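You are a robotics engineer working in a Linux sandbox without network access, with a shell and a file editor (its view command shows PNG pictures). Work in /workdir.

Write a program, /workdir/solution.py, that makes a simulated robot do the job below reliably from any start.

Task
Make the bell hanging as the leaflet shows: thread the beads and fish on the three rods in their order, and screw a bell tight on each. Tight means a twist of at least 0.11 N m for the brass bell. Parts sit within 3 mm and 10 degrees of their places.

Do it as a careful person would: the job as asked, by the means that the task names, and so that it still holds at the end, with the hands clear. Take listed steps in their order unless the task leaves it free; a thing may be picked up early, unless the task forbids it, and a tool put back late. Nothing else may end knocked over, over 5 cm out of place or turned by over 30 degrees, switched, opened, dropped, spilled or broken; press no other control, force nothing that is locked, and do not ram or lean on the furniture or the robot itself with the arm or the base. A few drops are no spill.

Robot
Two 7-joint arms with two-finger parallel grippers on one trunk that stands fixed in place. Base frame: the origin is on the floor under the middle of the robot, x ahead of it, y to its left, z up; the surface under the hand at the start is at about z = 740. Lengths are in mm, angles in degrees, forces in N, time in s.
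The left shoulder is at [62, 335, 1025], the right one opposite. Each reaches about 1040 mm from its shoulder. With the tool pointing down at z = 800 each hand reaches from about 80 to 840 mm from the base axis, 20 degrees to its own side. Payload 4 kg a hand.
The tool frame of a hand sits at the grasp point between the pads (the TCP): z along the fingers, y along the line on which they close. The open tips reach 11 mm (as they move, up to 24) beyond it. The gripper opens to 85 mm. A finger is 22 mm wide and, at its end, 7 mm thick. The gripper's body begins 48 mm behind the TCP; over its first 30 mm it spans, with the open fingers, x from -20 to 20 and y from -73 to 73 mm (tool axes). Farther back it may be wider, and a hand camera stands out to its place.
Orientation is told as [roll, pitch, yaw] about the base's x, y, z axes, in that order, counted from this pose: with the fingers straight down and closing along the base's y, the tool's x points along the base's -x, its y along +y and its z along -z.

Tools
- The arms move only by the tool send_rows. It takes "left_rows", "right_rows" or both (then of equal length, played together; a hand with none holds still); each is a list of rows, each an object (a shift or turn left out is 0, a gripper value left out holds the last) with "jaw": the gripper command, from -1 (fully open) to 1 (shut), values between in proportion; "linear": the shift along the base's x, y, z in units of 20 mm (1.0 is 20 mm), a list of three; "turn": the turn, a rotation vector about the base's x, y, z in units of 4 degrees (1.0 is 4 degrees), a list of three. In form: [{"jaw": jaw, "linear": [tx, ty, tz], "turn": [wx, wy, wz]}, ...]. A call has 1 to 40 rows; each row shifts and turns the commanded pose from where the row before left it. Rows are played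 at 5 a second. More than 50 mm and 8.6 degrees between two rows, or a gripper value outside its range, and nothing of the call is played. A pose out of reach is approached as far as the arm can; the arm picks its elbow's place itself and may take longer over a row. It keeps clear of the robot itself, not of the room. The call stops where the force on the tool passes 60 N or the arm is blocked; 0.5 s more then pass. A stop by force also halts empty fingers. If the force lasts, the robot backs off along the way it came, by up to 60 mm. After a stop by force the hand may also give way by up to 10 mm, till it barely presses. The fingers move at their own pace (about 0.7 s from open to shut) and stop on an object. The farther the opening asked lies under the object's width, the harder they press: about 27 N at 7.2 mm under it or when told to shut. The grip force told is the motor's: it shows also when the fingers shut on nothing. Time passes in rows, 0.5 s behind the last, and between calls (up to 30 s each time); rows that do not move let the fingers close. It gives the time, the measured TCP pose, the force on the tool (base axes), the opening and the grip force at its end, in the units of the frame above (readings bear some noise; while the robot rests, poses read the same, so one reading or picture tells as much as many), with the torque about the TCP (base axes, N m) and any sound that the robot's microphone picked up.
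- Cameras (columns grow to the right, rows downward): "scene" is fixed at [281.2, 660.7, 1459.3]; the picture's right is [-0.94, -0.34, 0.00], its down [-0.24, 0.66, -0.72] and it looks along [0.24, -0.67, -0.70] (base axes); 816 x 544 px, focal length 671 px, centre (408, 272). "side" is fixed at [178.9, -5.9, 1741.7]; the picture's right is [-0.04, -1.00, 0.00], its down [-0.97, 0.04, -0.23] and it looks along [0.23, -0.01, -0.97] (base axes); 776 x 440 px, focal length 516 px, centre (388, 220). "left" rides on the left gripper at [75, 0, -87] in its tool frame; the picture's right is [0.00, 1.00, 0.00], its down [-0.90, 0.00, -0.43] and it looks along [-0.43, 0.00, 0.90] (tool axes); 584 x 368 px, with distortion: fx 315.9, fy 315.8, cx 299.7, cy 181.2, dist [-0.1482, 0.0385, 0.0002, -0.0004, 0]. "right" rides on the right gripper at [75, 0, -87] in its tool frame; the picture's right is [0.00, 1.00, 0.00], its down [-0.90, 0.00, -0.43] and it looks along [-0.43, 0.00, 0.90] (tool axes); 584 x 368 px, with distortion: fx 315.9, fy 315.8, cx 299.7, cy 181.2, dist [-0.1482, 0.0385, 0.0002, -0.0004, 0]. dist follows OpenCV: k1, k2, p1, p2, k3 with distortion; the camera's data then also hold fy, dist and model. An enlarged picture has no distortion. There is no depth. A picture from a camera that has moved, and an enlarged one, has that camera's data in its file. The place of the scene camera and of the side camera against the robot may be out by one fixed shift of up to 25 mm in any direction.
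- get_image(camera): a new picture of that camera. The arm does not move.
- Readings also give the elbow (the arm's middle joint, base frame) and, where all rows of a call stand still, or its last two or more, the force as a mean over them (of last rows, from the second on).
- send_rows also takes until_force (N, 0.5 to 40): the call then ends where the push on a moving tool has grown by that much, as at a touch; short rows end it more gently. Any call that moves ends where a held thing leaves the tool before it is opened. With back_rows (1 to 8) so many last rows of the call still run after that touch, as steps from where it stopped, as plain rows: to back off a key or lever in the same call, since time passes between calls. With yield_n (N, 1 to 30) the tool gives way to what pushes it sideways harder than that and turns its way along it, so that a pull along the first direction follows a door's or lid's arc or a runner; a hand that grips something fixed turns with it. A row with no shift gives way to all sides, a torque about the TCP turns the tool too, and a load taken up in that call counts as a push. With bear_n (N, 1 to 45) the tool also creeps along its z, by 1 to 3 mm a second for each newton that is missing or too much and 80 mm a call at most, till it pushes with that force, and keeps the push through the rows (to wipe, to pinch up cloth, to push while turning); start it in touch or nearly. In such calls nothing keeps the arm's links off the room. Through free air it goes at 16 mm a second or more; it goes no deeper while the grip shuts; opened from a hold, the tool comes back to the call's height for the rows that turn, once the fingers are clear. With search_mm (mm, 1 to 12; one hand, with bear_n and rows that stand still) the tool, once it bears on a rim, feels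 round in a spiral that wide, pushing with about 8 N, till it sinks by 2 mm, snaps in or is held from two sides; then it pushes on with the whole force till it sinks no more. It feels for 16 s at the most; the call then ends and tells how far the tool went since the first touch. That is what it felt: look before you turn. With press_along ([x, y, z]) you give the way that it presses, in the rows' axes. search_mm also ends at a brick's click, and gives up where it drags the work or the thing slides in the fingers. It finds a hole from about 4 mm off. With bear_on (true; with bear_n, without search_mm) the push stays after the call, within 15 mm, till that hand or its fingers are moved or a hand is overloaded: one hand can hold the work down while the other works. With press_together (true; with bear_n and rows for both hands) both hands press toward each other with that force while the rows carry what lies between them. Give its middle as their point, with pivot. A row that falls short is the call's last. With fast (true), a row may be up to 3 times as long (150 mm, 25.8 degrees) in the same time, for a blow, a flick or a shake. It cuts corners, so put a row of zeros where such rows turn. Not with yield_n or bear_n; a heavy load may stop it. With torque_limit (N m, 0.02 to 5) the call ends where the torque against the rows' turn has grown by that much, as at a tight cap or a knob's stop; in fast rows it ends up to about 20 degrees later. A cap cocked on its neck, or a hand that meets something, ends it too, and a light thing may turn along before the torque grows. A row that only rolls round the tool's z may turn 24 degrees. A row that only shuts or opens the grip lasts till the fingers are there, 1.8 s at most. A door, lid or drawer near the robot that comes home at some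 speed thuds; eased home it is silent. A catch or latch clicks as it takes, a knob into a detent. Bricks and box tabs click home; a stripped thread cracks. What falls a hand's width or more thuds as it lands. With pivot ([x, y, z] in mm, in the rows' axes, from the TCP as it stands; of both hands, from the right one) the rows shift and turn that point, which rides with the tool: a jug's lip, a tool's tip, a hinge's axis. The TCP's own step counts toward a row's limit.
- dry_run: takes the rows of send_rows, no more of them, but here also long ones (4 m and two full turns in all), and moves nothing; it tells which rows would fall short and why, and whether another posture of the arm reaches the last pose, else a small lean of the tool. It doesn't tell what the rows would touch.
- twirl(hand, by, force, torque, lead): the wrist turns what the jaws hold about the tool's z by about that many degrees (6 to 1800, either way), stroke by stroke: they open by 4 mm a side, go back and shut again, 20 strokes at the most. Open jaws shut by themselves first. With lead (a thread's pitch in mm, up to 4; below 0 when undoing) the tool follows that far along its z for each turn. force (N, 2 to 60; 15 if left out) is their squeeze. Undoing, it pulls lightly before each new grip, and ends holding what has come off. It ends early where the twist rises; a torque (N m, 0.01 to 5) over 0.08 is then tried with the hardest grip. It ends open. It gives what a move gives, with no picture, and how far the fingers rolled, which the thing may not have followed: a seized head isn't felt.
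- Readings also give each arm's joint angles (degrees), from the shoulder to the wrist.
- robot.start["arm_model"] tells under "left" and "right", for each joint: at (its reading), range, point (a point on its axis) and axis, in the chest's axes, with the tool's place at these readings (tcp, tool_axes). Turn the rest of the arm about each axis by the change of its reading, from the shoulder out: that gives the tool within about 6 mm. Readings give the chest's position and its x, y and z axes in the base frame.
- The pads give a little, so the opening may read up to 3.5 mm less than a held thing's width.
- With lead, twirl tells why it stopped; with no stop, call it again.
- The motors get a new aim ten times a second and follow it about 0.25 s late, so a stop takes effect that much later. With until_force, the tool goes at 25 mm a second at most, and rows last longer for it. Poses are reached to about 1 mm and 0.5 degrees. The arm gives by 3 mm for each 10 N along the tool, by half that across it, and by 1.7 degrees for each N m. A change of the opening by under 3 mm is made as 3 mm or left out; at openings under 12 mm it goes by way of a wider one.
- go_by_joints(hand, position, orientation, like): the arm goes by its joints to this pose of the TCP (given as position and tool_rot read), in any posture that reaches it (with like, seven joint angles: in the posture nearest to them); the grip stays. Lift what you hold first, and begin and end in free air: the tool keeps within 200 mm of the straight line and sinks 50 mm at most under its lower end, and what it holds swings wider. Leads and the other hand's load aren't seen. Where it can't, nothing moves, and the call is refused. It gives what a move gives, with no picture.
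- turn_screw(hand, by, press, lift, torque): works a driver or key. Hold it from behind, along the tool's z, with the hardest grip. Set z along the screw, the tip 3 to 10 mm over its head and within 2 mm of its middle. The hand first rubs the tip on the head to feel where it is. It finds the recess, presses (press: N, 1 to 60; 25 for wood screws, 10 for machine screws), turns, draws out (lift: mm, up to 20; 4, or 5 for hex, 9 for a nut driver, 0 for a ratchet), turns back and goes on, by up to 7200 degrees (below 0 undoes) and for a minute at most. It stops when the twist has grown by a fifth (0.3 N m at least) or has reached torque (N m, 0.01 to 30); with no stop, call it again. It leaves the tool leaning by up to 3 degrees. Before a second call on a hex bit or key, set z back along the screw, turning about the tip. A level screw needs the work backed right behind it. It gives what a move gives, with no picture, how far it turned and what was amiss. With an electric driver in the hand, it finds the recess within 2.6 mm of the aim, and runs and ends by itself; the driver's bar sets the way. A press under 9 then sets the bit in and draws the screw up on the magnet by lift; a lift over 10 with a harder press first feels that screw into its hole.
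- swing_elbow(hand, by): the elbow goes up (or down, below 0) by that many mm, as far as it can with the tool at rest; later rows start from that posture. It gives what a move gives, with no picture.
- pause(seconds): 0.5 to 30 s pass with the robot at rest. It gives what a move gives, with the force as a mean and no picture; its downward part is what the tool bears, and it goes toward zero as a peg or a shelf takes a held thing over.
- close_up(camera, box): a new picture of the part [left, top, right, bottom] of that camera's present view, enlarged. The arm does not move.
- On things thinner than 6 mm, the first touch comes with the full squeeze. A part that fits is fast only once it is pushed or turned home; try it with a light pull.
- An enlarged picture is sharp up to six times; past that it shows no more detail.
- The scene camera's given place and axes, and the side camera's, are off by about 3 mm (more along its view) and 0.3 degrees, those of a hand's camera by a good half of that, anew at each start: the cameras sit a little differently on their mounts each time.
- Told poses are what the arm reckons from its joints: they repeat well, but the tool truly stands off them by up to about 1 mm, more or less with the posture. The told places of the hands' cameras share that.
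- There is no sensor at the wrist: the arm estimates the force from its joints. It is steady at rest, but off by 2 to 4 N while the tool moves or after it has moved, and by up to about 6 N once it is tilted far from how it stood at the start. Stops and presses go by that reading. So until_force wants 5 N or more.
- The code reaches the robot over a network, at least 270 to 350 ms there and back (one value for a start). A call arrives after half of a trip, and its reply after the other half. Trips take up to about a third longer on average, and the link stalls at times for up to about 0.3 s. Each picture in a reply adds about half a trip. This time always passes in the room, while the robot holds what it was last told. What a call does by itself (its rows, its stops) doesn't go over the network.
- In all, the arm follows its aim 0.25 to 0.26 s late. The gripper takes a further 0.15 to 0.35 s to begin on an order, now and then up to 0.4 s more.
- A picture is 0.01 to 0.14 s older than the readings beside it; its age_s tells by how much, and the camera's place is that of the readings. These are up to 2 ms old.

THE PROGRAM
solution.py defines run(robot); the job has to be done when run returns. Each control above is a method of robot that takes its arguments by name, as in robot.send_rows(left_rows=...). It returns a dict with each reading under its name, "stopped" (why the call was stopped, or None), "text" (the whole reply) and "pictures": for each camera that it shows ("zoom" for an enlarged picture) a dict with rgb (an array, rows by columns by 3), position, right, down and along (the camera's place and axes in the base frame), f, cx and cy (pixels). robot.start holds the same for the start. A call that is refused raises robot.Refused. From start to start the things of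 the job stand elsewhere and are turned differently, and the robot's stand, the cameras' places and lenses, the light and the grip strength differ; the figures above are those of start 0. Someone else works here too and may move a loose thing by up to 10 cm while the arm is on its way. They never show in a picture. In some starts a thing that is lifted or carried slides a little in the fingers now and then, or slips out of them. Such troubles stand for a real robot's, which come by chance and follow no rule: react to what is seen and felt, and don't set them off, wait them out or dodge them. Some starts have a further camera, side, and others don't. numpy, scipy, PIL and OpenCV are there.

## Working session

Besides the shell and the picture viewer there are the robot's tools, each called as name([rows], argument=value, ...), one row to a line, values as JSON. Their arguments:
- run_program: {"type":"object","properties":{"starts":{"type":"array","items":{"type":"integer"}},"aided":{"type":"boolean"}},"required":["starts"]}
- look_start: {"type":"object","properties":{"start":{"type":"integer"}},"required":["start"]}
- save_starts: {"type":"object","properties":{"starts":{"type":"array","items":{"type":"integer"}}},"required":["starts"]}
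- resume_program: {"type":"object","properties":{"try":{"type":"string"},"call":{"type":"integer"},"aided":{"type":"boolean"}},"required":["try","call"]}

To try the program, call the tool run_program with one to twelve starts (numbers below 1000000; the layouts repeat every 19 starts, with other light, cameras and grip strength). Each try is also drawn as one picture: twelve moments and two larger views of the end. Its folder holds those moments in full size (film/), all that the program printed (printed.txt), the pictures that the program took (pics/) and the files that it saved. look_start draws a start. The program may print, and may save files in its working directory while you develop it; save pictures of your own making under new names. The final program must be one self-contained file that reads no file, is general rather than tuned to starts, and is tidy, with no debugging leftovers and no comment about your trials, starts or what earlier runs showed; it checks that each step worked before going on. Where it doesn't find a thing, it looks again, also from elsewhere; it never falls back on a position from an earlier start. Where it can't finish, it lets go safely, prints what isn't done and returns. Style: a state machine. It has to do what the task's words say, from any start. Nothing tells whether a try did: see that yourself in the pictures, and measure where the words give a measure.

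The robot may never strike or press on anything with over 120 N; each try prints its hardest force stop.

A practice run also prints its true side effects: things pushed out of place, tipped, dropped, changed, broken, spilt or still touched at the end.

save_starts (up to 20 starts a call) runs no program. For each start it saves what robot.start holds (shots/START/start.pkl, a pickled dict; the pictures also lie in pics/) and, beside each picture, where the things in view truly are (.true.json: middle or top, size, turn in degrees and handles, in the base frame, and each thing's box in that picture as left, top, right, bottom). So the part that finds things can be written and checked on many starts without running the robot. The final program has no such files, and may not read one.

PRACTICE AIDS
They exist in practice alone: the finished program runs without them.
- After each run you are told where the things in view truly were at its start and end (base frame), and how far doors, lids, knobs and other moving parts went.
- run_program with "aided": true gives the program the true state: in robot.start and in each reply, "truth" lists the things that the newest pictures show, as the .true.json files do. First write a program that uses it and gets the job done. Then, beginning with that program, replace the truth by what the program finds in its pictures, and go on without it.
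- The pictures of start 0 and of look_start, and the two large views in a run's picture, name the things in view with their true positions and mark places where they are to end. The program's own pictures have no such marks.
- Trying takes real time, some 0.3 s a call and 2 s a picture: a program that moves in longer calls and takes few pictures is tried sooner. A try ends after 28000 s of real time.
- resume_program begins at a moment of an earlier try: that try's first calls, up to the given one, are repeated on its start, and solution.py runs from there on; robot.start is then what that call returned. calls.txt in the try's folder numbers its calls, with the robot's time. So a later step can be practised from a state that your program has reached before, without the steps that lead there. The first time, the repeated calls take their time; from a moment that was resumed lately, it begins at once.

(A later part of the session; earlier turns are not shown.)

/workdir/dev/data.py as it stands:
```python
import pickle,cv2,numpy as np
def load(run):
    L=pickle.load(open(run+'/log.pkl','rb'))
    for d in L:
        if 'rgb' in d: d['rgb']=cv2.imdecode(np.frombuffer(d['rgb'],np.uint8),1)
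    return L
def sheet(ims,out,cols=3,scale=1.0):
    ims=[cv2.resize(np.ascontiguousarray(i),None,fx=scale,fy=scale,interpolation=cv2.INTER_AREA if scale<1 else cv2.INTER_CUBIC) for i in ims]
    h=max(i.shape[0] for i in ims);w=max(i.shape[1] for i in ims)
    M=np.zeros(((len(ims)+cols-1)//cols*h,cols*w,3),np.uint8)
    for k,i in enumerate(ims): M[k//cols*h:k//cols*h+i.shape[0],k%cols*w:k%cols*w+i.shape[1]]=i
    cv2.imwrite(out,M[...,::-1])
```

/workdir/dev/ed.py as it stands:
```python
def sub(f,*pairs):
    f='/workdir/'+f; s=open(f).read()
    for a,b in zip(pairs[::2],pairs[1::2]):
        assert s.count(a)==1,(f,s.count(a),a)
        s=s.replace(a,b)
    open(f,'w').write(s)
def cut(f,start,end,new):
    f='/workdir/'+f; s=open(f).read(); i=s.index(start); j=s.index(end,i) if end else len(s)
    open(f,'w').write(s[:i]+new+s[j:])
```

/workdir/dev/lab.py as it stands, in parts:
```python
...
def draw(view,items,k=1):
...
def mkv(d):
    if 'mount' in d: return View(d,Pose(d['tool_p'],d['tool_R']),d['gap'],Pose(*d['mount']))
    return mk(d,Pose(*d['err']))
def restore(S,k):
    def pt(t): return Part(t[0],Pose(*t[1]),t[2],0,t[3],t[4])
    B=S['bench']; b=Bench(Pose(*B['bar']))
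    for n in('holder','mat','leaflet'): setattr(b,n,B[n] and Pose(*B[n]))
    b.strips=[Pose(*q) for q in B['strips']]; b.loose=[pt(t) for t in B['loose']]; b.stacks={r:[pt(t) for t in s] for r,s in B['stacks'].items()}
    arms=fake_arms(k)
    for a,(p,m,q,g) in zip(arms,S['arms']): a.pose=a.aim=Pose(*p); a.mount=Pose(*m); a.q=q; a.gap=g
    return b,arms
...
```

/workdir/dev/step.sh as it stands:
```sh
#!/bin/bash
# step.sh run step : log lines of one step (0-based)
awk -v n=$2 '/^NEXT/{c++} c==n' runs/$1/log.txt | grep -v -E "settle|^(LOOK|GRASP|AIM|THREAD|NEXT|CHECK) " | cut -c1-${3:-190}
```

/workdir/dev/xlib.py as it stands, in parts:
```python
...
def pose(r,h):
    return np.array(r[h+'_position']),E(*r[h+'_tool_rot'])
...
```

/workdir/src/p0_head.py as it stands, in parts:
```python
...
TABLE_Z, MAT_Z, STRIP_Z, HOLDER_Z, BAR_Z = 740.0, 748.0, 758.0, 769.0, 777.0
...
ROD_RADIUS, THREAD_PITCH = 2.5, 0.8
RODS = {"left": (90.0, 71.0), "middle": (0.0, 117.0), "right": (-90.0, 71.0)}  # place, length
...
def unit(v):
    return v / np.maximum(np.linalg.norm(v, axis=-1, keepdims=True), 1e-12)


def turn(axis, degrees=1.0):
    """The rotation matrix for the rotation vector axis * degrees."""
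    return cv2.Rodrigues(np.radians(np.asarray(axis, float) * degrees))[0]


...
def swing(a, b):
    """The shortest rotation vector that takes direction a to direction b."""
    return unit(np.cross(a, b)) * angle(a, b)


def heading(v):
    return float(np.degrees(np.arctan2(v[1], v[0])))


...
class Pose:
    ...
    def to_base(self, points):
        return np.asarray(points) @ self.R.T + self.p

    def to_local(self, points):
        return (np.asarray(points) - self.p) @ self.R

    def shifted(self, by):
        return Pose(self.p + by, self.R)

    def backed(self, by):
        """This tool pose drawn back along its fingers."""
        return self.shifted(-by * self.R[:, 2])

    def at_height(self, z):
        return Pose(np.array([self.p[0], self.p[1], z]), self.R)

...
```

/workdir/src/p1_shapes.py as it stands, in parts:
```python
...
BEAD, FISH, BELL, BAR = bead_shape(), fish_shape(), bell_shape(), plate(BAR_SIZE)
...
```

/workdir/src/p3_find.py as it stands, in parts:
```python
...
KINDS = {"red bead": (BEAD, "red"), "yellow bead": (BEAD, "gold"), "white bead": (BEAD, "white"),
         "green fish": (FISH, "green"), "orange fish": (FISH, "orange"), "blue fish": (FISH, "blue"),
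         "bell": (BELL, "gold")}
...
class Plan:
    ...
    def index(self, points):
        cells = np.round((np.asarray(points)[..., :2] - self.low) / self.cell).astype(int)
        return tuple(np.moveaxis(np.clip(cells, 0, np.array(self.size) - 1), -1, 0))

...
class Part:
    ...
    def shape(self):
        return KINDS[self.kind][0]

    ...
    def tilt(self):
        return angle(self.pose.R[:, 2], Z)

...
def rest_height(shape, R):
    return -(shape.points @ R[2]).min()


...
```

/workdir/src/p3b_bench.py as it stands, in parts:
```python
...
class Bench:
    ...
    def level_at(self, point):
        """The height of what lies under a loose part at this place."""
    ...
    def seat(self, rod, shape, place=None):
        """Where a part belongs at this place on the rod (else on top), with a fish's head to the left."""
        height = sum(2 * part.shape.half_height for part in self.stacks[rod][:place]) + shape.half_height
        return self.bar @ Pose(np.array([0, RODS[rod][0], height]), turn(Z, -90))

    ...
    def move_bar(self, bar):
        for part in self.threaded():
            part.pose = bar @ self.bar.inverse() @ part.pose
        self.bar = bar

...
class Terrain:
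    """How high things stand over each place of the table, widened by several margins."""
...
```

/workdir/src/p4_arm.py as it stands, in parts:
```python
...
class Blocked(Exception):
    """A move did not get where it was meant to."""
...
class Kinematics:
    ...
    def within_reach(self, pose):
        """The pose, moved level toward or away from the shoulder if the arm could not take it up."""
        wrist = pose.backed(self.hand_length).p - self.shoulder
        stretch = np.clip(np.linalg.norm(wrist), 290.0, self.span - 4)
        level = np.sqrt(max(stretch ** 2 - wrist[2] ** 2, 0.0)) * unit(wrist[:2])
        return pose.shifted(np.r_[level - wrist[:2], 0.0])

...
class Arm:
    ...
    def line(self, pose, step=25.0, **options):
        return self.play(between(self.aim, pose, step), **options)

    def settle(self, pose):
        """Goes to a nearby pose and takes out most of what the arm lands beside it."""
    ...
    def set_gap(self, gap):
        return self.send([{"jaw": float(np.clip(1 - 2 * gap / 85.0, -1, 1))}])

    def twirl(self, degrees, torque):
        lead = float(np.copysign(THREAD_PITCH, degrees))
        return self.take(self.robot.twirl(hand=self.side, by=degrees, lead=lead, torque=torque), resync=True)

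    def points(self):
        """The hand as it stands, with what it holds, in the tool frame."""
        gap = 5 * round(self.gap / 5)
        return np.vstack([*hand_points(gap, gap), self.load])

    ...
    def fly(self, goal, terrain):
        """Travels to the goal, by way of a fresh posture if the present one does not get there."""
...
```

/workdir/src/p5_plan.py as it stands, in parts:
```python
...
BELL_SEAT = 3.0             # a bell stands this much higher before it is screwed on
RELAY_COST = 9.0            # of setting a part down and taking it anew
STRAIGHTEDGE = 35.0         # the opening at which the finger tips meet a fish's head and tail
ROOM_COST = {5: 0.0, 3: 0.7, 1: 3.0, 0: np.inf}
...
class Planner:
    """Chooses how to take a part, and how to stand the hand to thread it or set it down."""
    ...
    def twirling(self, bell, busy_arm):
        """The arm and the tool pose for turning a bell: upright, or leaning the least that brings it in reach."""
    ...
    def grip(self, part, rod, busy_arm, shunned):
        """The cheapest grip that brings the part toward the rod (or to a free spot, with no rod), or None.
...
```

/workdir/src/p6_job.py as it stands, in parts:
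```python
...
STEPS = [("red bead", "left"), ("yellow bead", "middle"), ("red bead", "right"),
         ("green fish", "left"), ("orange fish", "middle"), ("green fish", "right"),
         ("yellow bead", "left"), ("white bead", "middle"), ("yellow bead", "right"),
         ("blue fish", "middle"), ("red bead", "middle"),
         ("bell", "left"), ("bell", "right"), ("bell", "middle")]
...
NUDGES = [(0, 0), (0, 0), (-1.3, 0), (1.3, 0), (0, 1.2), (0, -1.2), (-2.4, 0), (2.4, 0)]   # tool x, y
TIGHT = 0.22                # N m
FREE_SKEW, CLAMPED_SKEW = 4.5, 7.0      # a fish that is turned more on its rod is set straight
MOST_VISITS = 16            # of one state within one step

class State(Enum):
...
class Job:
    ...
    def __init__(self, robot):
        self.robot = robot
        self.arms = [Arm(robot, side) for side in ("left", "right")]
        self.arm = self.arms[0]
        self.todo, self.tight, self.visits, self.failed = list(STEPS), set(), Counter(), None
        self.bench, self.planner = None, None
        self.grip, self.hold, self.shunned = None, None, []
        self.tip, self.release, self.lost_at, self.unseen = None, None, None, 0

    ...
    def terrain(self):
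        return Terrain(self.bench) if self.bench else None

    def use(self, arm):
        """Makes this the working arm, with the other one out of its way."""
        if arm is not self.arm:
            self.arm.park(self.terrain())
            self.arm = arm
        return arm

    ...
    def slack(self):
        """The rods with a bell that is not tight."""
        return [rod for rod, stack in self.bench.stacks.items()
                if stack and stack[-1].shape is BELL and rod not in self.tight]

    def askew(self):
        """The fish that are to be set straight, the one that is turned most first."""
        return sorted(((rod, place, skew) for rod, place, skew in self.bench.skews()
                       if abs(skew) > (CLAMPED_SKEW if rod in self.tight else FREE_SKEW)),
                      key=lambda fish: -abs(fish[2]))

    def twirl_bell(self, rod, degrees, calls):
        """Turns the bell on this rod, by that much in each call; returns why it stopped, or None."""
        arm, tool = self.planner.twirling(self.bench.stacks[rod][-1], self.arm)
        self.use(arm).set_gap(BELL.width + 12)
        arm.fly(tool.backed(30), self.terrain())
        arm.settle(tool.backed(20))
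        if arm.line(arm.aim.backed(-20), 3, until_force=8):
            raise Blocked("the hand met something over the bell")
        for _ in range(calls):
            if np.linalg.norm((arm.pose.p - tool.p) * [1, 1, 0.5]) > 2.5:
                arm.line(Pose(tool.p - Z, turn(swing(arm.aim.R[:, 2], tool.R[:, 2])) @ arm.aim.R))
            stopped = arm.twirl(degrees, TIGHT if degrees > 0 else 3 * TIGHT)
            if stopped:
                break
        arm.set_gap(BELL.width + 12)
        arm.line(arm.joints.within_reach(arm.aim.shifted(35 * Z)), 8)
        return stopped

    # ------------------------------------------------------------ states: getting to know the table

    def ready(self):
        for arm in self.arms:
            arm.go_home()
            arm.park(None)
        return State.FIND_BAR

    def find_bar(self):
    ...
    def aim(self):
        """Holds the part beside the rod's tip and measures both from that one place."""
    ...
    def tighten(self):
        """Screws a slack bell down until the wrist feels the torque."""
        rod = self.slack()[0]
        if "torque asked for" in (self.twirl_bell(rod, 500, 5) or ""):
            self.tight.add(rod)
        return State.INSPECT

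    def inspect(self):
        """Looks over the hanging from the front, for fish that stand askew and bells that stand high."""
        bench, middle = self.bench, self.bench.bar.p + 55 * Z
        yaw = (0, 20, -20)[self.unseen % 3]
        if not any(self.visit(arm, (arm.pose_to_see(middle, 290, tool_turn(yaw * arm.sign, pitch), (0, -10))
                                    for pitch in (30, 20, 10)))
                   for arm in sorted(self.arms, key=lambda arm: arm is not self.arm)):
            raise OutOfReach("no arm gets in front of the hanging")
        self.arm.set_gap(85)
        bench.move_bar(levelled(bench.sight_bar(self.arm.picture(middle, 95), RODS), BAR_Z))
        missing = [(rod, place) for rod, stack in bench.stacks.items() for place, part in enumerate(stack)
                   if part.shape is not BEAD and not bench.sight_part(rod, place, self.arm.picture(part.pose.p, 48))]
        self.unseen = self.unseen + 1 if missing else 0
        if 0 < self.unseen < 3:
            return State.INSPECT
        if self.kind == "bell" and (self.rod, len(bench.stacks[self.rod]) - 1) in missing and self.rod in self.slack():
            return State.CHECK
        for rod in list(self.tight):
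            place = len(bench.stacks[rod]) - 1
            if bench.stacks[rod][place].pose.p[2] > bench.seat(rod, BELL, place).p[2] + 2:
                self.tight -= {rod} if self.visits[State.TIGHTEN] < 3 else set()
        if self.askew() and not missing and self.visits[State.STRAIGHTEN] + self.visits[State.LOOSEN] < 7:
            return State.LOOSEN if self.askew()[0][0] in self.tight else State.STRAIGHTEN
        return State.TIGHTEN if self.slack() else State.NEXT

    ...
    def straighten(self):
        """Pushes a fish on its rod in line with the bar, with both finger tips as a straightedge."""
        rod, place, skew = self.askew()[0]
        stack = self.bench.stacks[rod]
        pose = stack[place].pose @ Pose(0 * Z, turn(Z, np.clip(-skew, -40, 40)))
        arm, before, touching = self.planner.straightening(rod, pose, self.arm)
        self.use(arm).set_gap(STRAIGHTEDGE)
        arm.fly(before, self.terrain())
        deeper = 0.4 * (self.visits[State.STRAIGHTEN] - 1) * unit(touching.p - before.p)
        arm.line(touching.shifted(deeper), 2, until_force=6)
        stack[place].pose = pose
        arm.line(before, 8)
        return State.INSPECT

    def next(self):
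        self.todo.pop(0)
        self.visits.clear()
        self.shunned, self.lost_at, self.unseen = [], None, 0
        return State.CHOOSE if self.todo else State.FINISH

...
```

```bash
cd /workdir; for r in 70 77 64 71 78; do echo == $r; grep -E "hook |askew|TRUTH straight|stop send_rows.*changed|^LOOSEN" runs/019_start$r/log.txt | sed "s/stopped in row.*pose now l*//; s/TRUTH straightened/ ->/; s/[()']//g; s/\(\.[0-9]\)[0-9]*/\1/g; s/^ *//" | cut -c1-100 | awk '/^askew|^hook|^LOOS/{printf "\n"} {printf "%s ", $0}' | cut -c1-200; echo; done
```

```text
== 70

hook middle 1 18 left False [-1.3  1.1 -0. ] [ 1.   0.5 -0.8] TRUTH hook [ora, 15, 0, gre, 0, 0, han, 0, 0] 
askew [middle, 1, 15.5] -> [ora, 5, 0, gre, 0, 0, han, 0, 0] 
hook right 1 -22 right False [-0.5 -0.9  1. ] [-0.8 -0.7  0.1] TRUTH hook [gre, -17, 0, ora, 5, 0, gre, 0, 0, han, 0, 0] 
askew [right, 1, -16.7] -> [gre, -1, 0, ora, 5, 0, gre, 0, 0, han, 0, 0] 
hook left 1 -17 right False [-1.1  0.2 -0.6] [-1.1  0.7  0.3] TRUTH hook [gre, 0, 0, ora, 5, 0, blu, 0, 0, gre, -7, 0, han, 0, 0] 
LOOSEN #557 t=1084  
askew [left, 1, -7.8] -> [gre, 0, 0, ora, 5, 0, blu, 1, 0, gre, -2, 0, han, 0, 0] 
askew [middle, 1, 4.7] -> [gre, 0, 0, ora, 4, 0, blu, 0, 0, gre, -2, 0, han, 0, 0] 
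hook middle 3 17 right False [0.2 0.8 0.3] [-1.3 -0.7 -1. ] TRUTH hook [gre, -1, 0, ora, 4, 0, blu, 14, 0, gre, -2, 0, han, 0, 0] 
askew [middle, 3, 14.7] -> [gre, -1, 0, ora, 4, 0, blu, 14, 0, gre, -3, 0, han, 0, 0] 
askew [middle, 3, 14.6] -> [gre, -1, 0, ora, 4, 0, blu, 14, 0, gre, -3, 0, han, 0, 0] 
askew [middle, 3, 14.5] -> [gre, -1, 0, ora, 4, 0, blu, 14, 0, gre, -3, 0, han, 0, 0] 
askew [middle, 3, 14.4] -> [gre, -1, 0, ora, 4, 0, blu, 13, 0, gre, -3, 0, han, 0, 0] 
askew [middle, 3, 14.4] -> [gre, -1, 0, ora, 3, 0, blu, 13, 0, gre, -3, 0, han, 0, 0] 
askew [middle, 3, 14.1] -> [gre, -1, 0, ora, 3, 0, blu, 13, 0, gre, -3, 0, han, 0, 0] 
askew [middle, 3, 14.1] -> [gre, -1, 0, ora, 3, 0, blu, 13, 0, gre, -3, 0, han, 0, 0] 

== 77

hook middle 1 -18 left False [-1.2  0.9 -1. ] [ 0.   0.4 -0.7] TRUTH hook [gre, 0, 0, ora, -9, 0, han, 0, 0] 
askew [middle, 1, -8.7] -> [gre, 0, 0, ora, -5, 0, han, 0, 0] 
askew [middle, 1, -5.1] -> [gre, 0, 0, ora, -2, 0, han, 0, 0] 
hook right 1 22 right False [-0.7  0.9  0.4] [-0.1  0.   0.3] TRUTH hook [gre, 0, 0, ora, -2, 0, gre, 19, 0, han, 0, 0] 
askew [right, 1, 19.0] -> [gre, 0, 0, ora, -2, 0, gre, 1, 0, han, 0, 0] 
hook left 1 17 left False [ 0.3 -1.8 -0.4] [-0.9  0.2 -0.8] TRUTH hook [gre, 12, 0, ora, -2, 0, blu, 0, 0, gre, 1, 0, han, 0, 0] 
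LOOSEN #547 t=1201  
askew [left, 1, 11.3] -> [gre, 8, 0, ora, -2, 0, blu, 0, 0, gre, 1, 0, han, 0, 0] 
askew [left, 1, 8.2] -> [gre, 6, 0, ora, -2, 0, blu, 0, 0, gre, 1, 0, han, 0, 0] 
askew [left, 1, 6.2] -> [gre, 6, 0, ora, -2, 0, blu, 0, 0, gre, 1, 0, han, 0, 0] 
askew [left, 1, 6.3] -> [gre, 6, 0, ora, -2, 0, blu, 0, 0, gre, 1, 0, han, 0, 0] 
askew [left, 1, 6.3] -> [gre, 4, 0, ora, -2, 0, blu, 0, 0, gre, 1, 0, han, 0, 0] 
hook middle 1 17 right False [-0.9  0.3  0.3] [-0.8 -1.   1.4] TRUTH hook [gre, 4, 0, ora, 12, 0, blu, 17, 0, gre, 2, 0, han, 0, 0] 
LOOSEN #774 t=1849  
askew [middle, 3, 18.4, middle, 1, 12.3] -> [gre, 4, 0, ora, 11, 0, blu, 7, 0, gre, 2, 0, han, 0, 0] 
askew [middle, 1, 10.9, middle, 3, 7.2] -> [gre, 4, 0, ora, 5, 0, blu, 2, 0, gre, 2, 0, han, 0, 0] 
askew [middle, 1, 5.0] -> [gre, 4, 0, ora, 5, 0, blu, 2, 0, gre, 2, 0, han, 0, 0] 
askew [middle, 1, 5.1] -> [gre, 4, 0, ora, 5, 0, blu, 2, 0, gre, 2, 0, han, 0, 0] 
askew [middle, 1, 5.0] -> [gre, 4, 0, ora, 5, 0, blu, 2, 0, gre, 2, 0, han, 0, 0] 

== 64

hook middle 1 18 left False [-1.6 -0.4 -0. ] [-0.7 -1.6 -0.4] TRUTH hook [gre, 0, 0, ora, 13, 0, han, 0, 0] 
askew [middle, 1, 13.4] -> [gre, 0, 0, ora, 0, 0, han, 0, 0] 
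hook right 1 -22 right False [0.7 1.3 0.5] [-1.4 -1.1  0.6] TRUTH hook [gre, 0, 0, ora, 0, 0, gre, -20, 0, han, 0, 0] 
askew [right, 1, -20.0] -> [gre, 0, 0, ora, 0, 0, gre, 0, 0, han, 0, 0] 
hook left 1 -17 right False [-0.3  1.   1.1] [1.2 1.7 0.3] TRUTH hook [gre, -13, 0, ora, 0, 0, blu, 0, 0, gre, 0, 0, han, 0, 0] 
LOOSEN #611 t=1182  
askew [left, 1, -14.2] -> [gre, 0, 0, ora, 0, 0, blu, 0, 0, gre, 1, 0, han, 0, 0] 
hook middle 3 17 right False [-1.1 -0.1 -0. ] [ 0.8  0.6 -0.8] TRUTH hook [gre, -1, 0, ora, 0, 0, blu, 13, 0, gre, 0, 0, han, 0, 0] 
LOOSEN #795 t=1713  
askew [middle, 3, 13.4] -> [gre, -1, 0, ora, -5, 0, blu, 18, 0, gre, 0, 0, han, 0, 0] 
askew [middle, 3, 18.9, middle, 1, -5.5] -> [gre, -1, 0, ora, -5, 0, blu, 1, 0, gre, 0, 0, han, 0, 0] 
askew [middle, 1, -5.3] -> [gre, -1, 0, ora, 0, 0, blu, 7, 0, gre, 0, 0, han, 0, 0] 
askew [middle, 3, 7.5] -> [gre, -1, 0, ora, 0, 0, blu, 1, 0, gre, 0, 0, han, 0, 0] 

== 71

hook middle 1 -18 left False [-1.6  0.6 -2. ] [0.5 0.  0.5] TRUTH hook [gre, 0, 0, ora, -10, 0, han, 0, 0] 
askew [middle, 1, -10.2] -> [gre, 0, 0, ora, -1, 0, han, 0, 0] 
hook right 1 22 left False [-0.4 -0.9 -0. ] [-0.6  0.3 -0.1] TRUTH hook [gre, 0, 0, ora, -1, 0, gre, 21, 0, han, 0, 0] 
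askew [right, 1, 21.1] -> [gre, 0, 0, ora, -1, 0, gre, 0, 0, han, 0, 0] 
hook left 1 17 right False [-1.6  0.   0.1] [0.  0.1 1.1] TRUTH hook [gre, 13, 0, ora, -1, 0, blu, 0, 0, gre, 0, 0, han, 0, 0] 
LOOSEN #751 t=1346  
askew [left, 1, 12.5] -> [gre, 1, 0, ora, -1, 0, blu, 0, 0, gre, 0, 0, han, 0, 0] 
hook middle 1 17 left False [-0.6  0.4 -0. ] [-0.5  1.1  0.6] TRUTH hook [gre, 1, 0, ora, 16, 0, blu, 19, 0, gre, 1, 0, han, 0, 0] 
LOOSEN #917 t=1869  
askew [middle, 3, 19.2, middle, 1, 15.9] -> [gre, 1, 0, ora, 15, 0, blu, 7, 0, gre, 0, 0, han, 0, 0] 
askew [middle, 1, 14.6, middle, 3, 6.4] -> [gre, 1, 0, ora, 0, 0, blu, -6, 0, gre, 0, 0, han, 0, 0] 
askew [middle, 3, -5.8] -> [gre, 1, 0, ora, 0, 0, blu, 0, 0, gre, 0, 0, han, 0, 0] 

== 78

hook middle 1 18 left False [-0.  -0.9  0.3] [-2.7  2.7 -1.1] TRUTH hook [ora, 16, 0, gre, 0, 0, han, 0, 0] 
askew [middle, 1, 16.3] -> [ora, 4, 0, gre, 0, 0, han, 0, 0] 
hook right 1 -22 right False [ 0.4  0.3 -1.4] [ 0.2 -0.1  0.2] TRUTH hook [gre, -19, 0, ora, 5, 0, gre, 1, 0, han, 0, 0] 
askew [right, 1, -19.2] -> [gre, 0, 0, ora, 5, 0, gre, 1, 0, han, 0, 0] 
hook left 1 -17 right False [0.1 0.3 0.5] [ 1.6 -0.4  0.4] TRUTH hook [gre, 0, 0, ora, 4, 0, blu, 0, 0, gre, -17, 0, han, 0, 0] 
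LOOSEN #531 t=1002  
askew [left, 1, -17.5] -> [gre, 0, 0, ora, 5, 0, blu, 0, 0, gre, -2, 0, han, 0, 0] 
hook middle 3 17 left False [-2.2 -0.8 -0. ] [-1.4  0.  -0.9] TRUTH hook [gre, 0, 0, ora, 4, 0, blu, 11, 0, gre, -2, 0, han, 0, 0] 
LOOSEN #730 t=1584  
askew [middle, 3, 11.5] -> [gre, 0, 0, ora, 4, 0, blu, 0, 0, gre, -2, 0, han, 0, 0] 
```

```bash
cd /workdir; dev/step.sh 019_start63 9 250 | head -12; grep -A1 "^SURVEY" runs/019_start63/log.txt | cut -c1-700; python - <<'E'
exec(open('/workdir/dev/lab.py').read())
L=load('runs/019_start63'); S=pickle.load(open('runs/019_start63/snaps.pkl','rb'))
s=[s for s in S if s['state']=='search'][0]; print(s['view']); b,arms=restore(s,63)
print([(p.kind,p.pose.p,p.tilt(),p.share) for p in b.loose]); print(b.leaflet.p,heading(b.leaflet.R[:,1]),b.mat.p)
i=[i for i,d in enumerate(L) if d['tag']=='survey']
sheet([draw(mkv(L[k]),[(p.shape,p.pose) for p in b.loose]) for k in i[5:9]],'view/a.png',cols=2)
E
```

```text
CHOOSE #434 t=778 ('blue fish', 'middle')
    !! choose -> SEARCH
SEARCH #434 t=778 ('blue fish', 'middle')
    loose 5 
    !! search -> CHOOSE
CHOOSE #441 t=791 ('blue fish', 'middle')
    !! choose -> SEARCH
SEARCH #441 t=791 ('blue fish', 'middle')
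    loose 5 
    !! search -> CHOOSE
CHOOSE #448 t=803 ('blue fish', 'middle')
    !! choose -> SEARCH
SURVEY #43 t=94 
    loose 14 
100
[('bell', array([ 325.96, -140.05,  767.15]), 5.907113756701217, np.float64(0.4990270767509792)), ('blue fish', array([602.03, 347.26, 747.59]), 91.4766537962609, np.float64(0.721163178152925)), ('bell', array([ 399.8 , -105.09,  766.85]), 1.5151960782488028, np.float64(0.6695504273405021)), ('bell', array([257.68, -40.86, 761.74]), 3.7936523574015135, np.float64(0.514595749459478)), ('red bead', array([304.22, -66.46, 754.92]), 2.3772039725678966, np.float64(0.6585026112194828))]
[639.19 120.51 749.1 ] 92.38647212554281 [415.4  110.28 748.  ]
```

View /workdir/view/a.png

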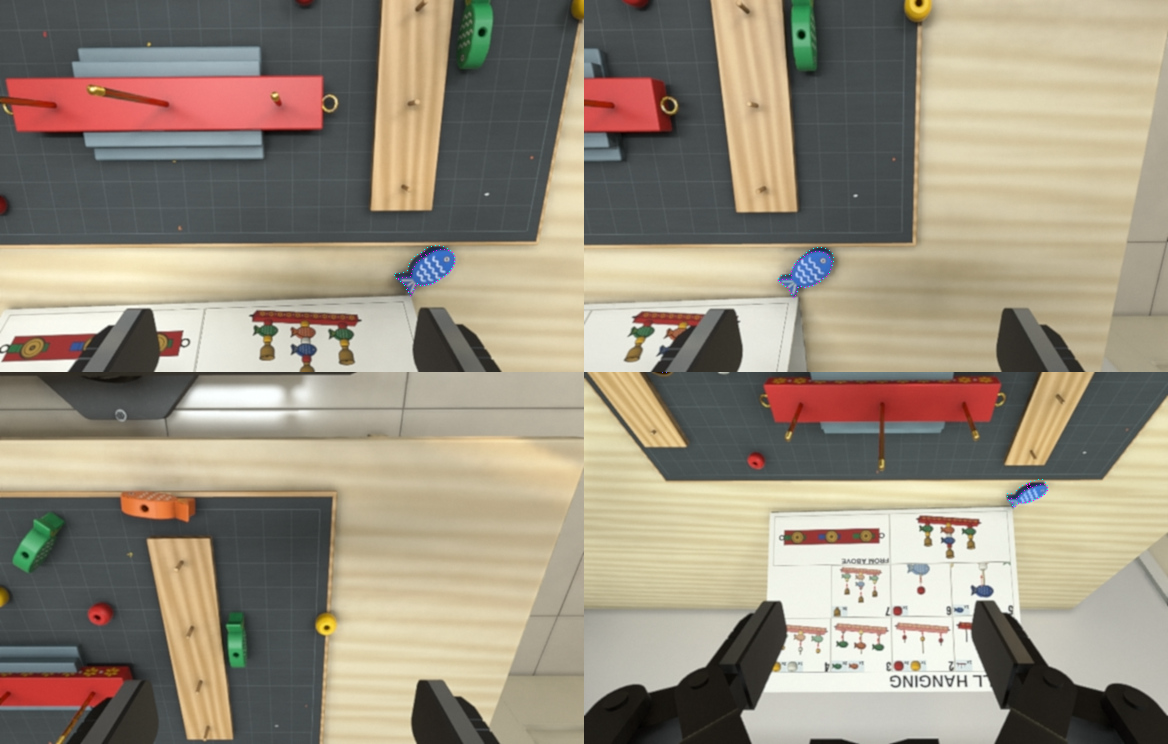

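```bash
cd /workdir; dev/step.sh 019_start70 13 200 | grep -v "fit v" | sed -n 5,22p; for r in runs/019*; do grep "stop twirl" $r/log.txt | cut -c16-200 | sed "s/the twist at the wrist rose to the torque asked for/TORQUE/; s/{'fingers rolled'//; s/'strokes'//" | awk -F'[][]' '{print $1 "[" $2 "]" $7}' | tr '\n' ' ' | sed 's/  */ /g; s/#[0-9]* //g; s/\.0,//g' | cut -c1-900; echo; done
```

```text
    rod middle [449.8  53.9 893.9] d [-0.5  0.  -0.1]
    descent ok depth 4.0 lat(tool) [-0.3 -0.2] F [-4.9 -2.4  5.3]
    hook middle 3 17 right False [0.2 0.8 0.3] [-1.3 -0.7 -1. ]
    TRUTH hook [('gre', -1, 0), ('ora', 4, 0), ('blu', 14, 0), ('gre', -2, 0), ('han', 0, 0)]
TIGHTEN #712 t=1478 
    stop twirl #720 None [450.1  53.9 923.5] [ -0.2  -0.5 130. ] -86.3 [-2.6  0.3  1.3] {'fingers rolled': 500.0, 'strokes': 4} 
    stop twirl #721 None [450.5  53.3 923.7] [ -0.5  -0.2 169.6] -51.4 [-3.7 -0.9  2.6] {'fingers rolled': 500.0, 'strokes': 5} 
    stop twirl #722 the twist at the wrist rose to the torque asked for [450.1  53.5 923.4] [ -0.1  -0.3 119.9] -96.3 [-1.5  1.3  1.4] {'fingers rolled': 462.0, 'strokes': 5} 
    TRUTH twirl [('gre', -1, 0), ('ora', 4, 0), ('blu', 14, 0), ('gre', -2, 0), ('han', 0, 0)]
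INSPECT #724 t=1627 
    !! inspect -> STRAIGHTEN
    askew [('middle', 3, 14.781419931356538)]
STRAIGHTEN #736 t=1640 
    TRUTH straightened [('gre', -1, 0), ('ora', 4, 0), ('blu', 14, 0), ('gre', -3, 0), ('han', 0, 0)]
INSPECT #741 t=1658 
    !! inspect -> STRAIGHTEN
    askew [('middle', 3, 14.695968751795874)]
STRAIGHTEN #752 t=1663 

None [450.1 197.9 878.5] : 500 : 4} None [449.6 197.3 876.9] : 500 : 4} TORQUE [450. 196.8 876.5] : 422 : 5} None [449.8 197.1 875.6] : -100 : 2} TORQUE [449.3 195.8 875.1] : 97 : 3} None [449.7 17.2 879.4] : 500 : 4} None [449.5 16.2 879.6] : 500 : 5} TORQUE [449.8 16.1 879.4] : 439 : 5} None [450.2 104.6 924.3] : 500 : 4} None [449.9 104.1 924.1] : 500 : 4} TORQUE [449.2 103.9 923.4] : 442 : 5} None [450. 102.7 921. ] : -100 : 2} TORQUE [449.3 103.1 921.5] : 116 : 3} 

None [450.3 101.6 877.8] : 500 : 4} None [450.2 101.2 877.3] : 500 : 5} TORQUE [450.6 101. 876.9] : 452 : 5} None [449.2 100. 873.6] : -100 : 2} TORQUE [449.9 99.2 875.9] : 96 : 3} None [449.7 -79.9 878.3] : 500 : 4} None [449.1 -79.6 878.5] : 500 : 5} TORQUE [449.1 -80.1 879.2] : 437 : 5} None [450.1 12.3 922.4] : 500 : 4} None [450.4 12.7 922.5] : 500 : 4} TORQUE [450.4 11.6 922.8] : 442 : 5} None [449.5 11.7 921. ] : -100 : 2} TORQUE [449.9 11.8 920.7] : 92 : 3} 

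None [549.7 46.2 876.9] : 500 : 4} None [550.2 46.1 876.5] : 500 : 5} TORQUE [551. 44.9 875.9] : 451 : 5} None [549.5 45.7 875.4] : -100 : 2} TORQUE [549.2 45.8 875.3] : 72 : 3} None [ 550.3 -134.5 877.4] : 500 : 4} None [ 549.4 -134.3 877.3] : 500 : 5} TORQUE [ 550.3 -134.4 876.7] : 462 : 5} None [549.4 -44.3 923.6] : 500 : 5} None [550. -45.6 923.4] : 500 : 4} TORQUE [549.7 -45.3 921.6] : 463 : 5} None [550.3 -45.1 921.3] : -100 : 2} TORQUE [549.7 -45.6 920.8] : 94 : 3} 

None [449.4 149.5 878.2] : 500 : 4} None [449.7 149. 877.9] : 500 : 4} TORQUE [448.9 147.8 876.8] : 432 : 5} None [449.6 146.6 876.9] : -100 : 2} TORQUE [450.7 147.1 875.3] : 93 : 3} None [450. -33.9 878. ] : 500 : 4} None [449.2 -34.5 878.2] : 500 : 5} TORQUE [449.5 -35.5 877.9] : 442 : 5} None [450.1 53.9 923.5] : 500 : 4} None [450.5 53.3 923.7] : 500 : 5} TORQUE [450.1 53.5 923.4] : 462 : 5} TORQUE [450.1 53.5 921.6] : 2 : 2} 

None [501.1 48.5 878.2] : 500 : 4} None [501. 48.6 877.5] : 500 : 5} TORQUE [502. 49.6 875.6] : 452 : 5} None [500.5 49.9 874.6] : -100 : 2} TORQUE [501.4 50.1 875.3] : 72 : 3} None [ 501.3 -129.8 877.5] : 500 : 4} None [ 501.2 -129.9 876. ] : 500 : 5} TORQUE [ 500.8 -129.6 876.3] : 437 : 5} None [500.4 -39.2 923.1] : 500 : 4} None [501.8 -39.4 922.3] : 500 : 4} TORQUE [500.5 -38.7 921.4] : 444 : 5} None [501.7 -38.8 922.2] : -100 : 2} TORQUE [500.4 -39.4 921.4] : 94 : 3} 

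None [700.4 103.2 878. ] : 500 : 5} None [700.6 103.6 876.4] : 500 : 5} TORQUE [700.6 103.9 873.1] : 437 : 5} None [699.7 105.1 875.5] : -100 : 2} TORQUE [701.8 105.8 875.1] : 68 : 3} None [700.2 -75.1 878.6] : 500 : 4} None [699.6 -75.4 878.1] : 500 : 5} TORQUE [698.9 -76.7 877.7] : 452 : 5} None [698.8 16.4 923.2] : 500 : 5} None [694.7 22.2 927.2] : 500 : 5} TORQUE [696.1 20.7 927.5] : 438 : 5} None [701.1 17.7 921.9] : -100 : 2} TORQUE [700.3 20.5 920.7] : 91 : 4} 

None [450.4 149. 878.3] : 500 : 4} None [450. 149. 877.3] : 500 : 4} TORQUE [449.5 148.3 877.8] : 432 : 5} None [449.9 147.1 875. ] : -100 : 2} TORQUE [450.1 146.5 875.3] : 93 : 3} None [450.8 -33.4 879. ] : 500 : 4} None [450.4 -33.8 879.5] : 500 : 5} TORQUE [450.5 -35.5 880.1] : 442 : 5} None [449.6 55.2 924.5] : 500 : 4} None [448.8 55.3 923.6] : 500 : 4} TORQUE [450.2 56. 923.5] : 464 : 5} None [449.6 56.7 921.3] : -100 : 2} TORQUE [450.1 57. 921.4] : 92 : 3} 
```

View /workdir/runs/019_start77/film.png

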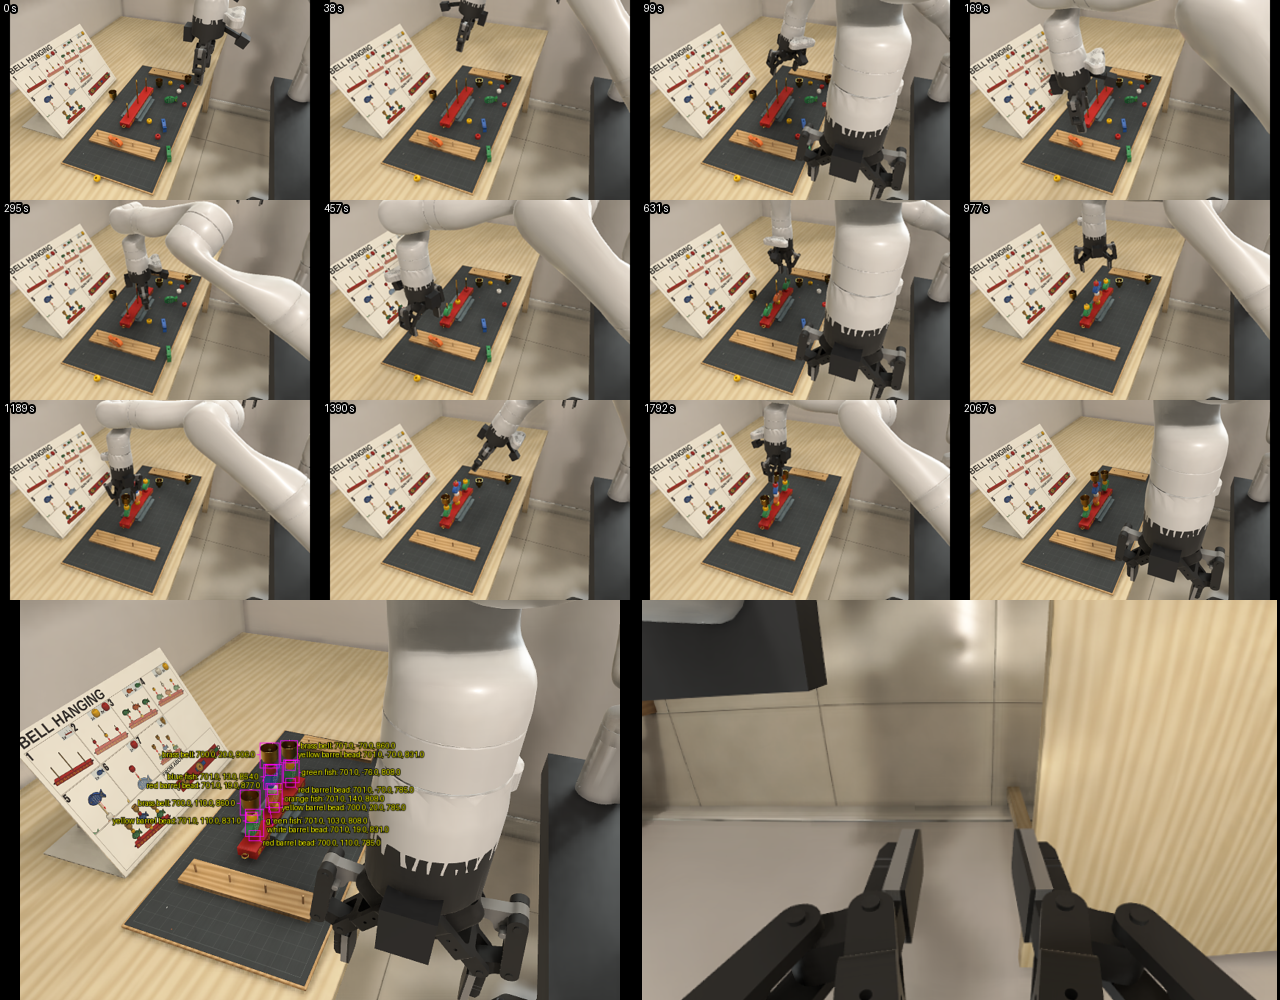

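```bash
cd /workdir; ls runs/019_start77/film; grep -A9 "^INSPECT #724" runs/019_start70/log.txt | grep bell; grep -h "fit v.* bell" runs/019*/log.txt | grep -E " (86|90)[0-9]\.[0-9]*\]" | sed 's/.*true d=\[//; s/\].*//' | awk 'NF==3{print $3}' | sort -n | uniq -c | awk '{printf "%s:%s ",$2,$1}'
```

```text
00_0s.png
01_38s.png
02_99s.png
03_169s.png
04_295s.png
05_457s.png
06_631s.png
07_977s.png
08_1189s.png
09_1390s.png
10_1792s.png
11_2067s.png
    fit v178 bell [449.7 143.4 859.9] tilt 0 yaw -83 sh 0.77 moved [-0.1  0.2 -0.3] | true d=[ 0.7 -0.6 -0.1] yaw 29.0 tilt 0
    fit v181 bell [450.4  53.3 909.3] tilt 0 yaw -90 sh 0.37 moved [ 0.   0.1 -0.4] | true d=[ 0.4 -0.7  3.3] yaw -17.0 tilt 0
    fit v183 bell [451.2 -36.9 860.1] tilt 0 yaw -87 sh 0.75 moved [ 0.3 -0.1 -0.5] | true d=[ 1.2 -0.9  0.1] yaw 152.0 tilt 0
-0.2:1 -0.1:3 0.1:21 0.2:31 0.3:29 0.4:31 0.5:16 0.6:7 0.7:9 0.8:7 0.9:5 1.2:2 1.4:1 1.5:1 3.3:1 3.8:1 
```

```bash
cd /workdir; python - <<'E'
import sys; sys.path.insert(0,'dev')
from ed import *
f='src/p6_job.py'
cut(f,'    def twirl_bell(','    # ------------------------------------------------------------ states: getting','''    def twirl_bell(self, rod, degrees, calls):
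        """Turns the bell on this rod, by that much in each call; tells whether the torque stopped it."""
        arm, tool = self.planner.twirling(self.bench.stacks[rod][-1], self.arm)
        self.use(arm).set_gap(BELL.width + 12)
        arm.fly(tool.backed(30), self.terrain())
        arm.settle(tool.backed(20))
        if arm.line(arm.aim.backed(-20), 3, until_force=8):
            raise Blocked("the hand met something over the bell")
        for _ in range(calls):
            if np.linalg.norm((arm.pose.p - tool.p) * [1, 1, 0.5]) > 2.5:
                arm.line(Pose(tool.p - Z, turn(swing(arm.aim.R[:, 2], tool.R[:, 2])) @ arm.aim.R))
            stopped = arm.twirl(degrees, TIGHT if degrees > 0 else 3 * TIGHT)
            self.screwed[rod] += arm.reply["fingers rolled"]
            if stopped:
                break
        firm, holder = "torque asked for" in (stopped or ""), self.bench.holder
        crept = holder.to_local(arm.pose.p)[1] - RODS[rod][0]
        if firm and abs(crept) > 1.5:       # the bar slides along its holder as the bell is turned
            arm.set_gap(0)
            arm.line(arm.aim.shifted(-crept * holder.R[:, 1]), 2, until_force=10)
            self.bench.move_bar(holder.at_height(BAR_Z))
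        arm.set_gap(BELL.width + 12)
        arm.line(arm.joints.within_reach(arm.aim.shifted(35 * Z)), 8)
        return firm

''')
sub(f,'''        """Screws a slack bell down until the wrist feels the torque."""
        rod = self.slack()[0]
        if "torque asked for" in (self.twirl_bell(rod, 500, 5) or ""):
            self.tight.add(rod)
        return State.INSPECT
''','''        """Screws a slack bell down until the wrist feels the torque; an early stop is tried again."""
        rod = self.slack()[0]
        stack = self.bench.stacks[rod]
        if self.twirl_bell(rod, 500, 5) and (self.screwed[rod] > 0.8 * BELL_TRAVEL or self.visits[State.TIGHTEN] > 2):
            stack[-1].pose = self.bench.seat(rod, BELL, len(stack) - 1)
            self.tight.add(rod)
        return State.INSPECT
''','''        for rod in list(self.tight):
            place = len(bench.stacks[rod]) - 1
            if bench.stacks[rod][place].pose.p[2] > bench.seat(rod, BELL, place).p[2] + 2:
                self.tight -= {rod} if self.visits[State.TIGHTEN] < 3 else set()
''','','''for fish that stand askew and bells that stand high."""''','''for parts that are gone and fish that stand askew."""''',
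'''        self.todo, self.tight, self.visits, self.failed = list(STEPS), set(), Counter(), None''',
'''        self.todo, self.visits, self.failed = list(STEPS), Counter(), None
        self.screwed, self.tight = Counter(), set()''',
'''TIGHT = 0.22                # N m
''','''TIGHT = 0.22                # N m
BELL_TRAVEL = 360 * BELL_SEAT / THREAD_PITCH        # degrees, from caught to tight
''',
'''        deeper = 0.4 * (self.visits[State.STRAIGHTEN] - 1) * unit(touching.p - before.p)
        arm.line(touching.shifted(deeper), 2, until_force=6)
''','''        touching = touching.shifted(min(0.3 + 0.4 * self.visits[State.STRAIGHTEN], 2) * unit(touching.p - before.p))
        if not arm.line(touching, 2, until_force=6):
            arm.settle(touching)
''',
'''self.visits[State.STRAIGHTEN] + self.visits[State.LOOSEN] < 7:''','''self.visits[State.STRAIGHTEN] + self.visits[State.LOOSEN] < 9:''',
'FREE_SKEW, CLAMPED_SKEW = 4.5, 7.0 ','FREE_SKEW, CLAMPED_SKEW = 5.0, 7.0 ','MOST_VISITS = 16 ','MOST_VISITS = 20 ')
sub('src/p5_plan.py','STRAIGHTEDGE = 35.0 ','STRAIGHTEDGE = 41.0 ')
E
cat > /tmp/t20.py <<'E'
exec(open('/workdir/dev/lab.py').read())
rng=np.random.default_rng(int(sys.argv[1])); N=int(sys.argv[2]); kinds=sys.argv[3].split(',')
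runs=[r for r in sorted(glob.glob('runs/01[89]_*')) if '59' not in r]
res=Counter(); fails=[]; T=[]
for it in range(N):
    r=runs[it%len(runs)]; k=int(r.split('start')[1]); S=pickle.load(open(r+'/snaps.pkl','rb'))
    s=next(s for s in S if s['state']=='choose'); b,arms=restore(s,k); b.loose=[]
    T0=Terrain(b); kind=kinds[it%len(kinds)]; shape=KINDS[kind][0]
    while True:
        p=b.mat.to_base([rng.uniform(-200,260),rng.uniform(-380,380),0]); yaw=turn(Z,rng.uniform(0,360))
        R=yaw@(np.eye(3) if rng.random()<.35 else turn(X,90 if shape is not BELL else 68 if rng.random()<.5 else 88))
        lev=b.level_at(p); part=Part(kind,Pose(np.r_[p[:2],lev+rest_height(shape,R)],R)); pts=part.points()
        h=T0.bare[T0.plan.index(pts)]; near=T0.heights[5][T0.plan.index(pts)]
        if h.max()<lev+.5 and T0.bare[T0.plan.index(p)]>lev-.5 and near.max()>lev+3 and p[0]>215: break
    b.loose=[part]; pl=Planner(b,arms); t0=time.time(); g=pl.grip(part,'middle',arms[0],[]); T.append(time.time()-t0)
    key=(shape.name,'stand' if R[2,2]>.9 else 'lie'); res[key+(g is not None,)]+=1
    if g is None: fails.append((r,part.kind,(part.pose.p,part.pose.R))); print(key,k,b.mat.to_local(part.pose.p),lev,round(heading(yaw[:,0])),'leaf',round(b.leaflet.to_local(part.pose.p)[2]))
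print(sorted(res.items()),np.mean(T),max(T)); pickle.dump(fails,open(f'/tmp/fails{sys.argv[1]}.pkl','wb'))
E
(python /tmp/t20.py 1 60 "blue fish" > /tmp/o1 &  python /tmp/t20.py 2 50 "bell,red bead" > /tmp/o2; wait); cat /tmp/o1 /tmp/o2
```

```text
('fish', 'lie') 65 [100.78 -52.27   7.  ] 748.0 -48 leaf 131
('fish', 'lie') 68 [-184.41 -238.04   -1.  ] 740.0 -117 leaf 400
('fish', 'lie') 71 [   0.48 -243.73    7.  ] 748.0 13 leaf 178
('fish', 'lie') 77 [ 234.19 -200.24   -1.  ] 740.0 174 leaf -2
('fish', 'lie') 78 [186.63 -24.03  -1.  ] 740.0 59 leaf 53
('fish', 'lie') 61 [-22.18 -94.93   7.  ] 748.0 -49 leaf 222
[(('fish', 'lie', False), 6), (('fish', 'lie', True), 35), (('fish', 'stand', True), 19)] 0.65960240761439 2.183950185775757
('bead', 'lie') 77 [251.05 267.77   2.47] 740.0 -152 leaf -20
[(('bead', 'lie', False), 1), (('bead', 'lie', True), 18), (('bead', 'stand', True), 6), (('bell', 'lie', True), 13), (('bell', 'stand', True), 12)] 2.435778498649597 7.528103351593018
```

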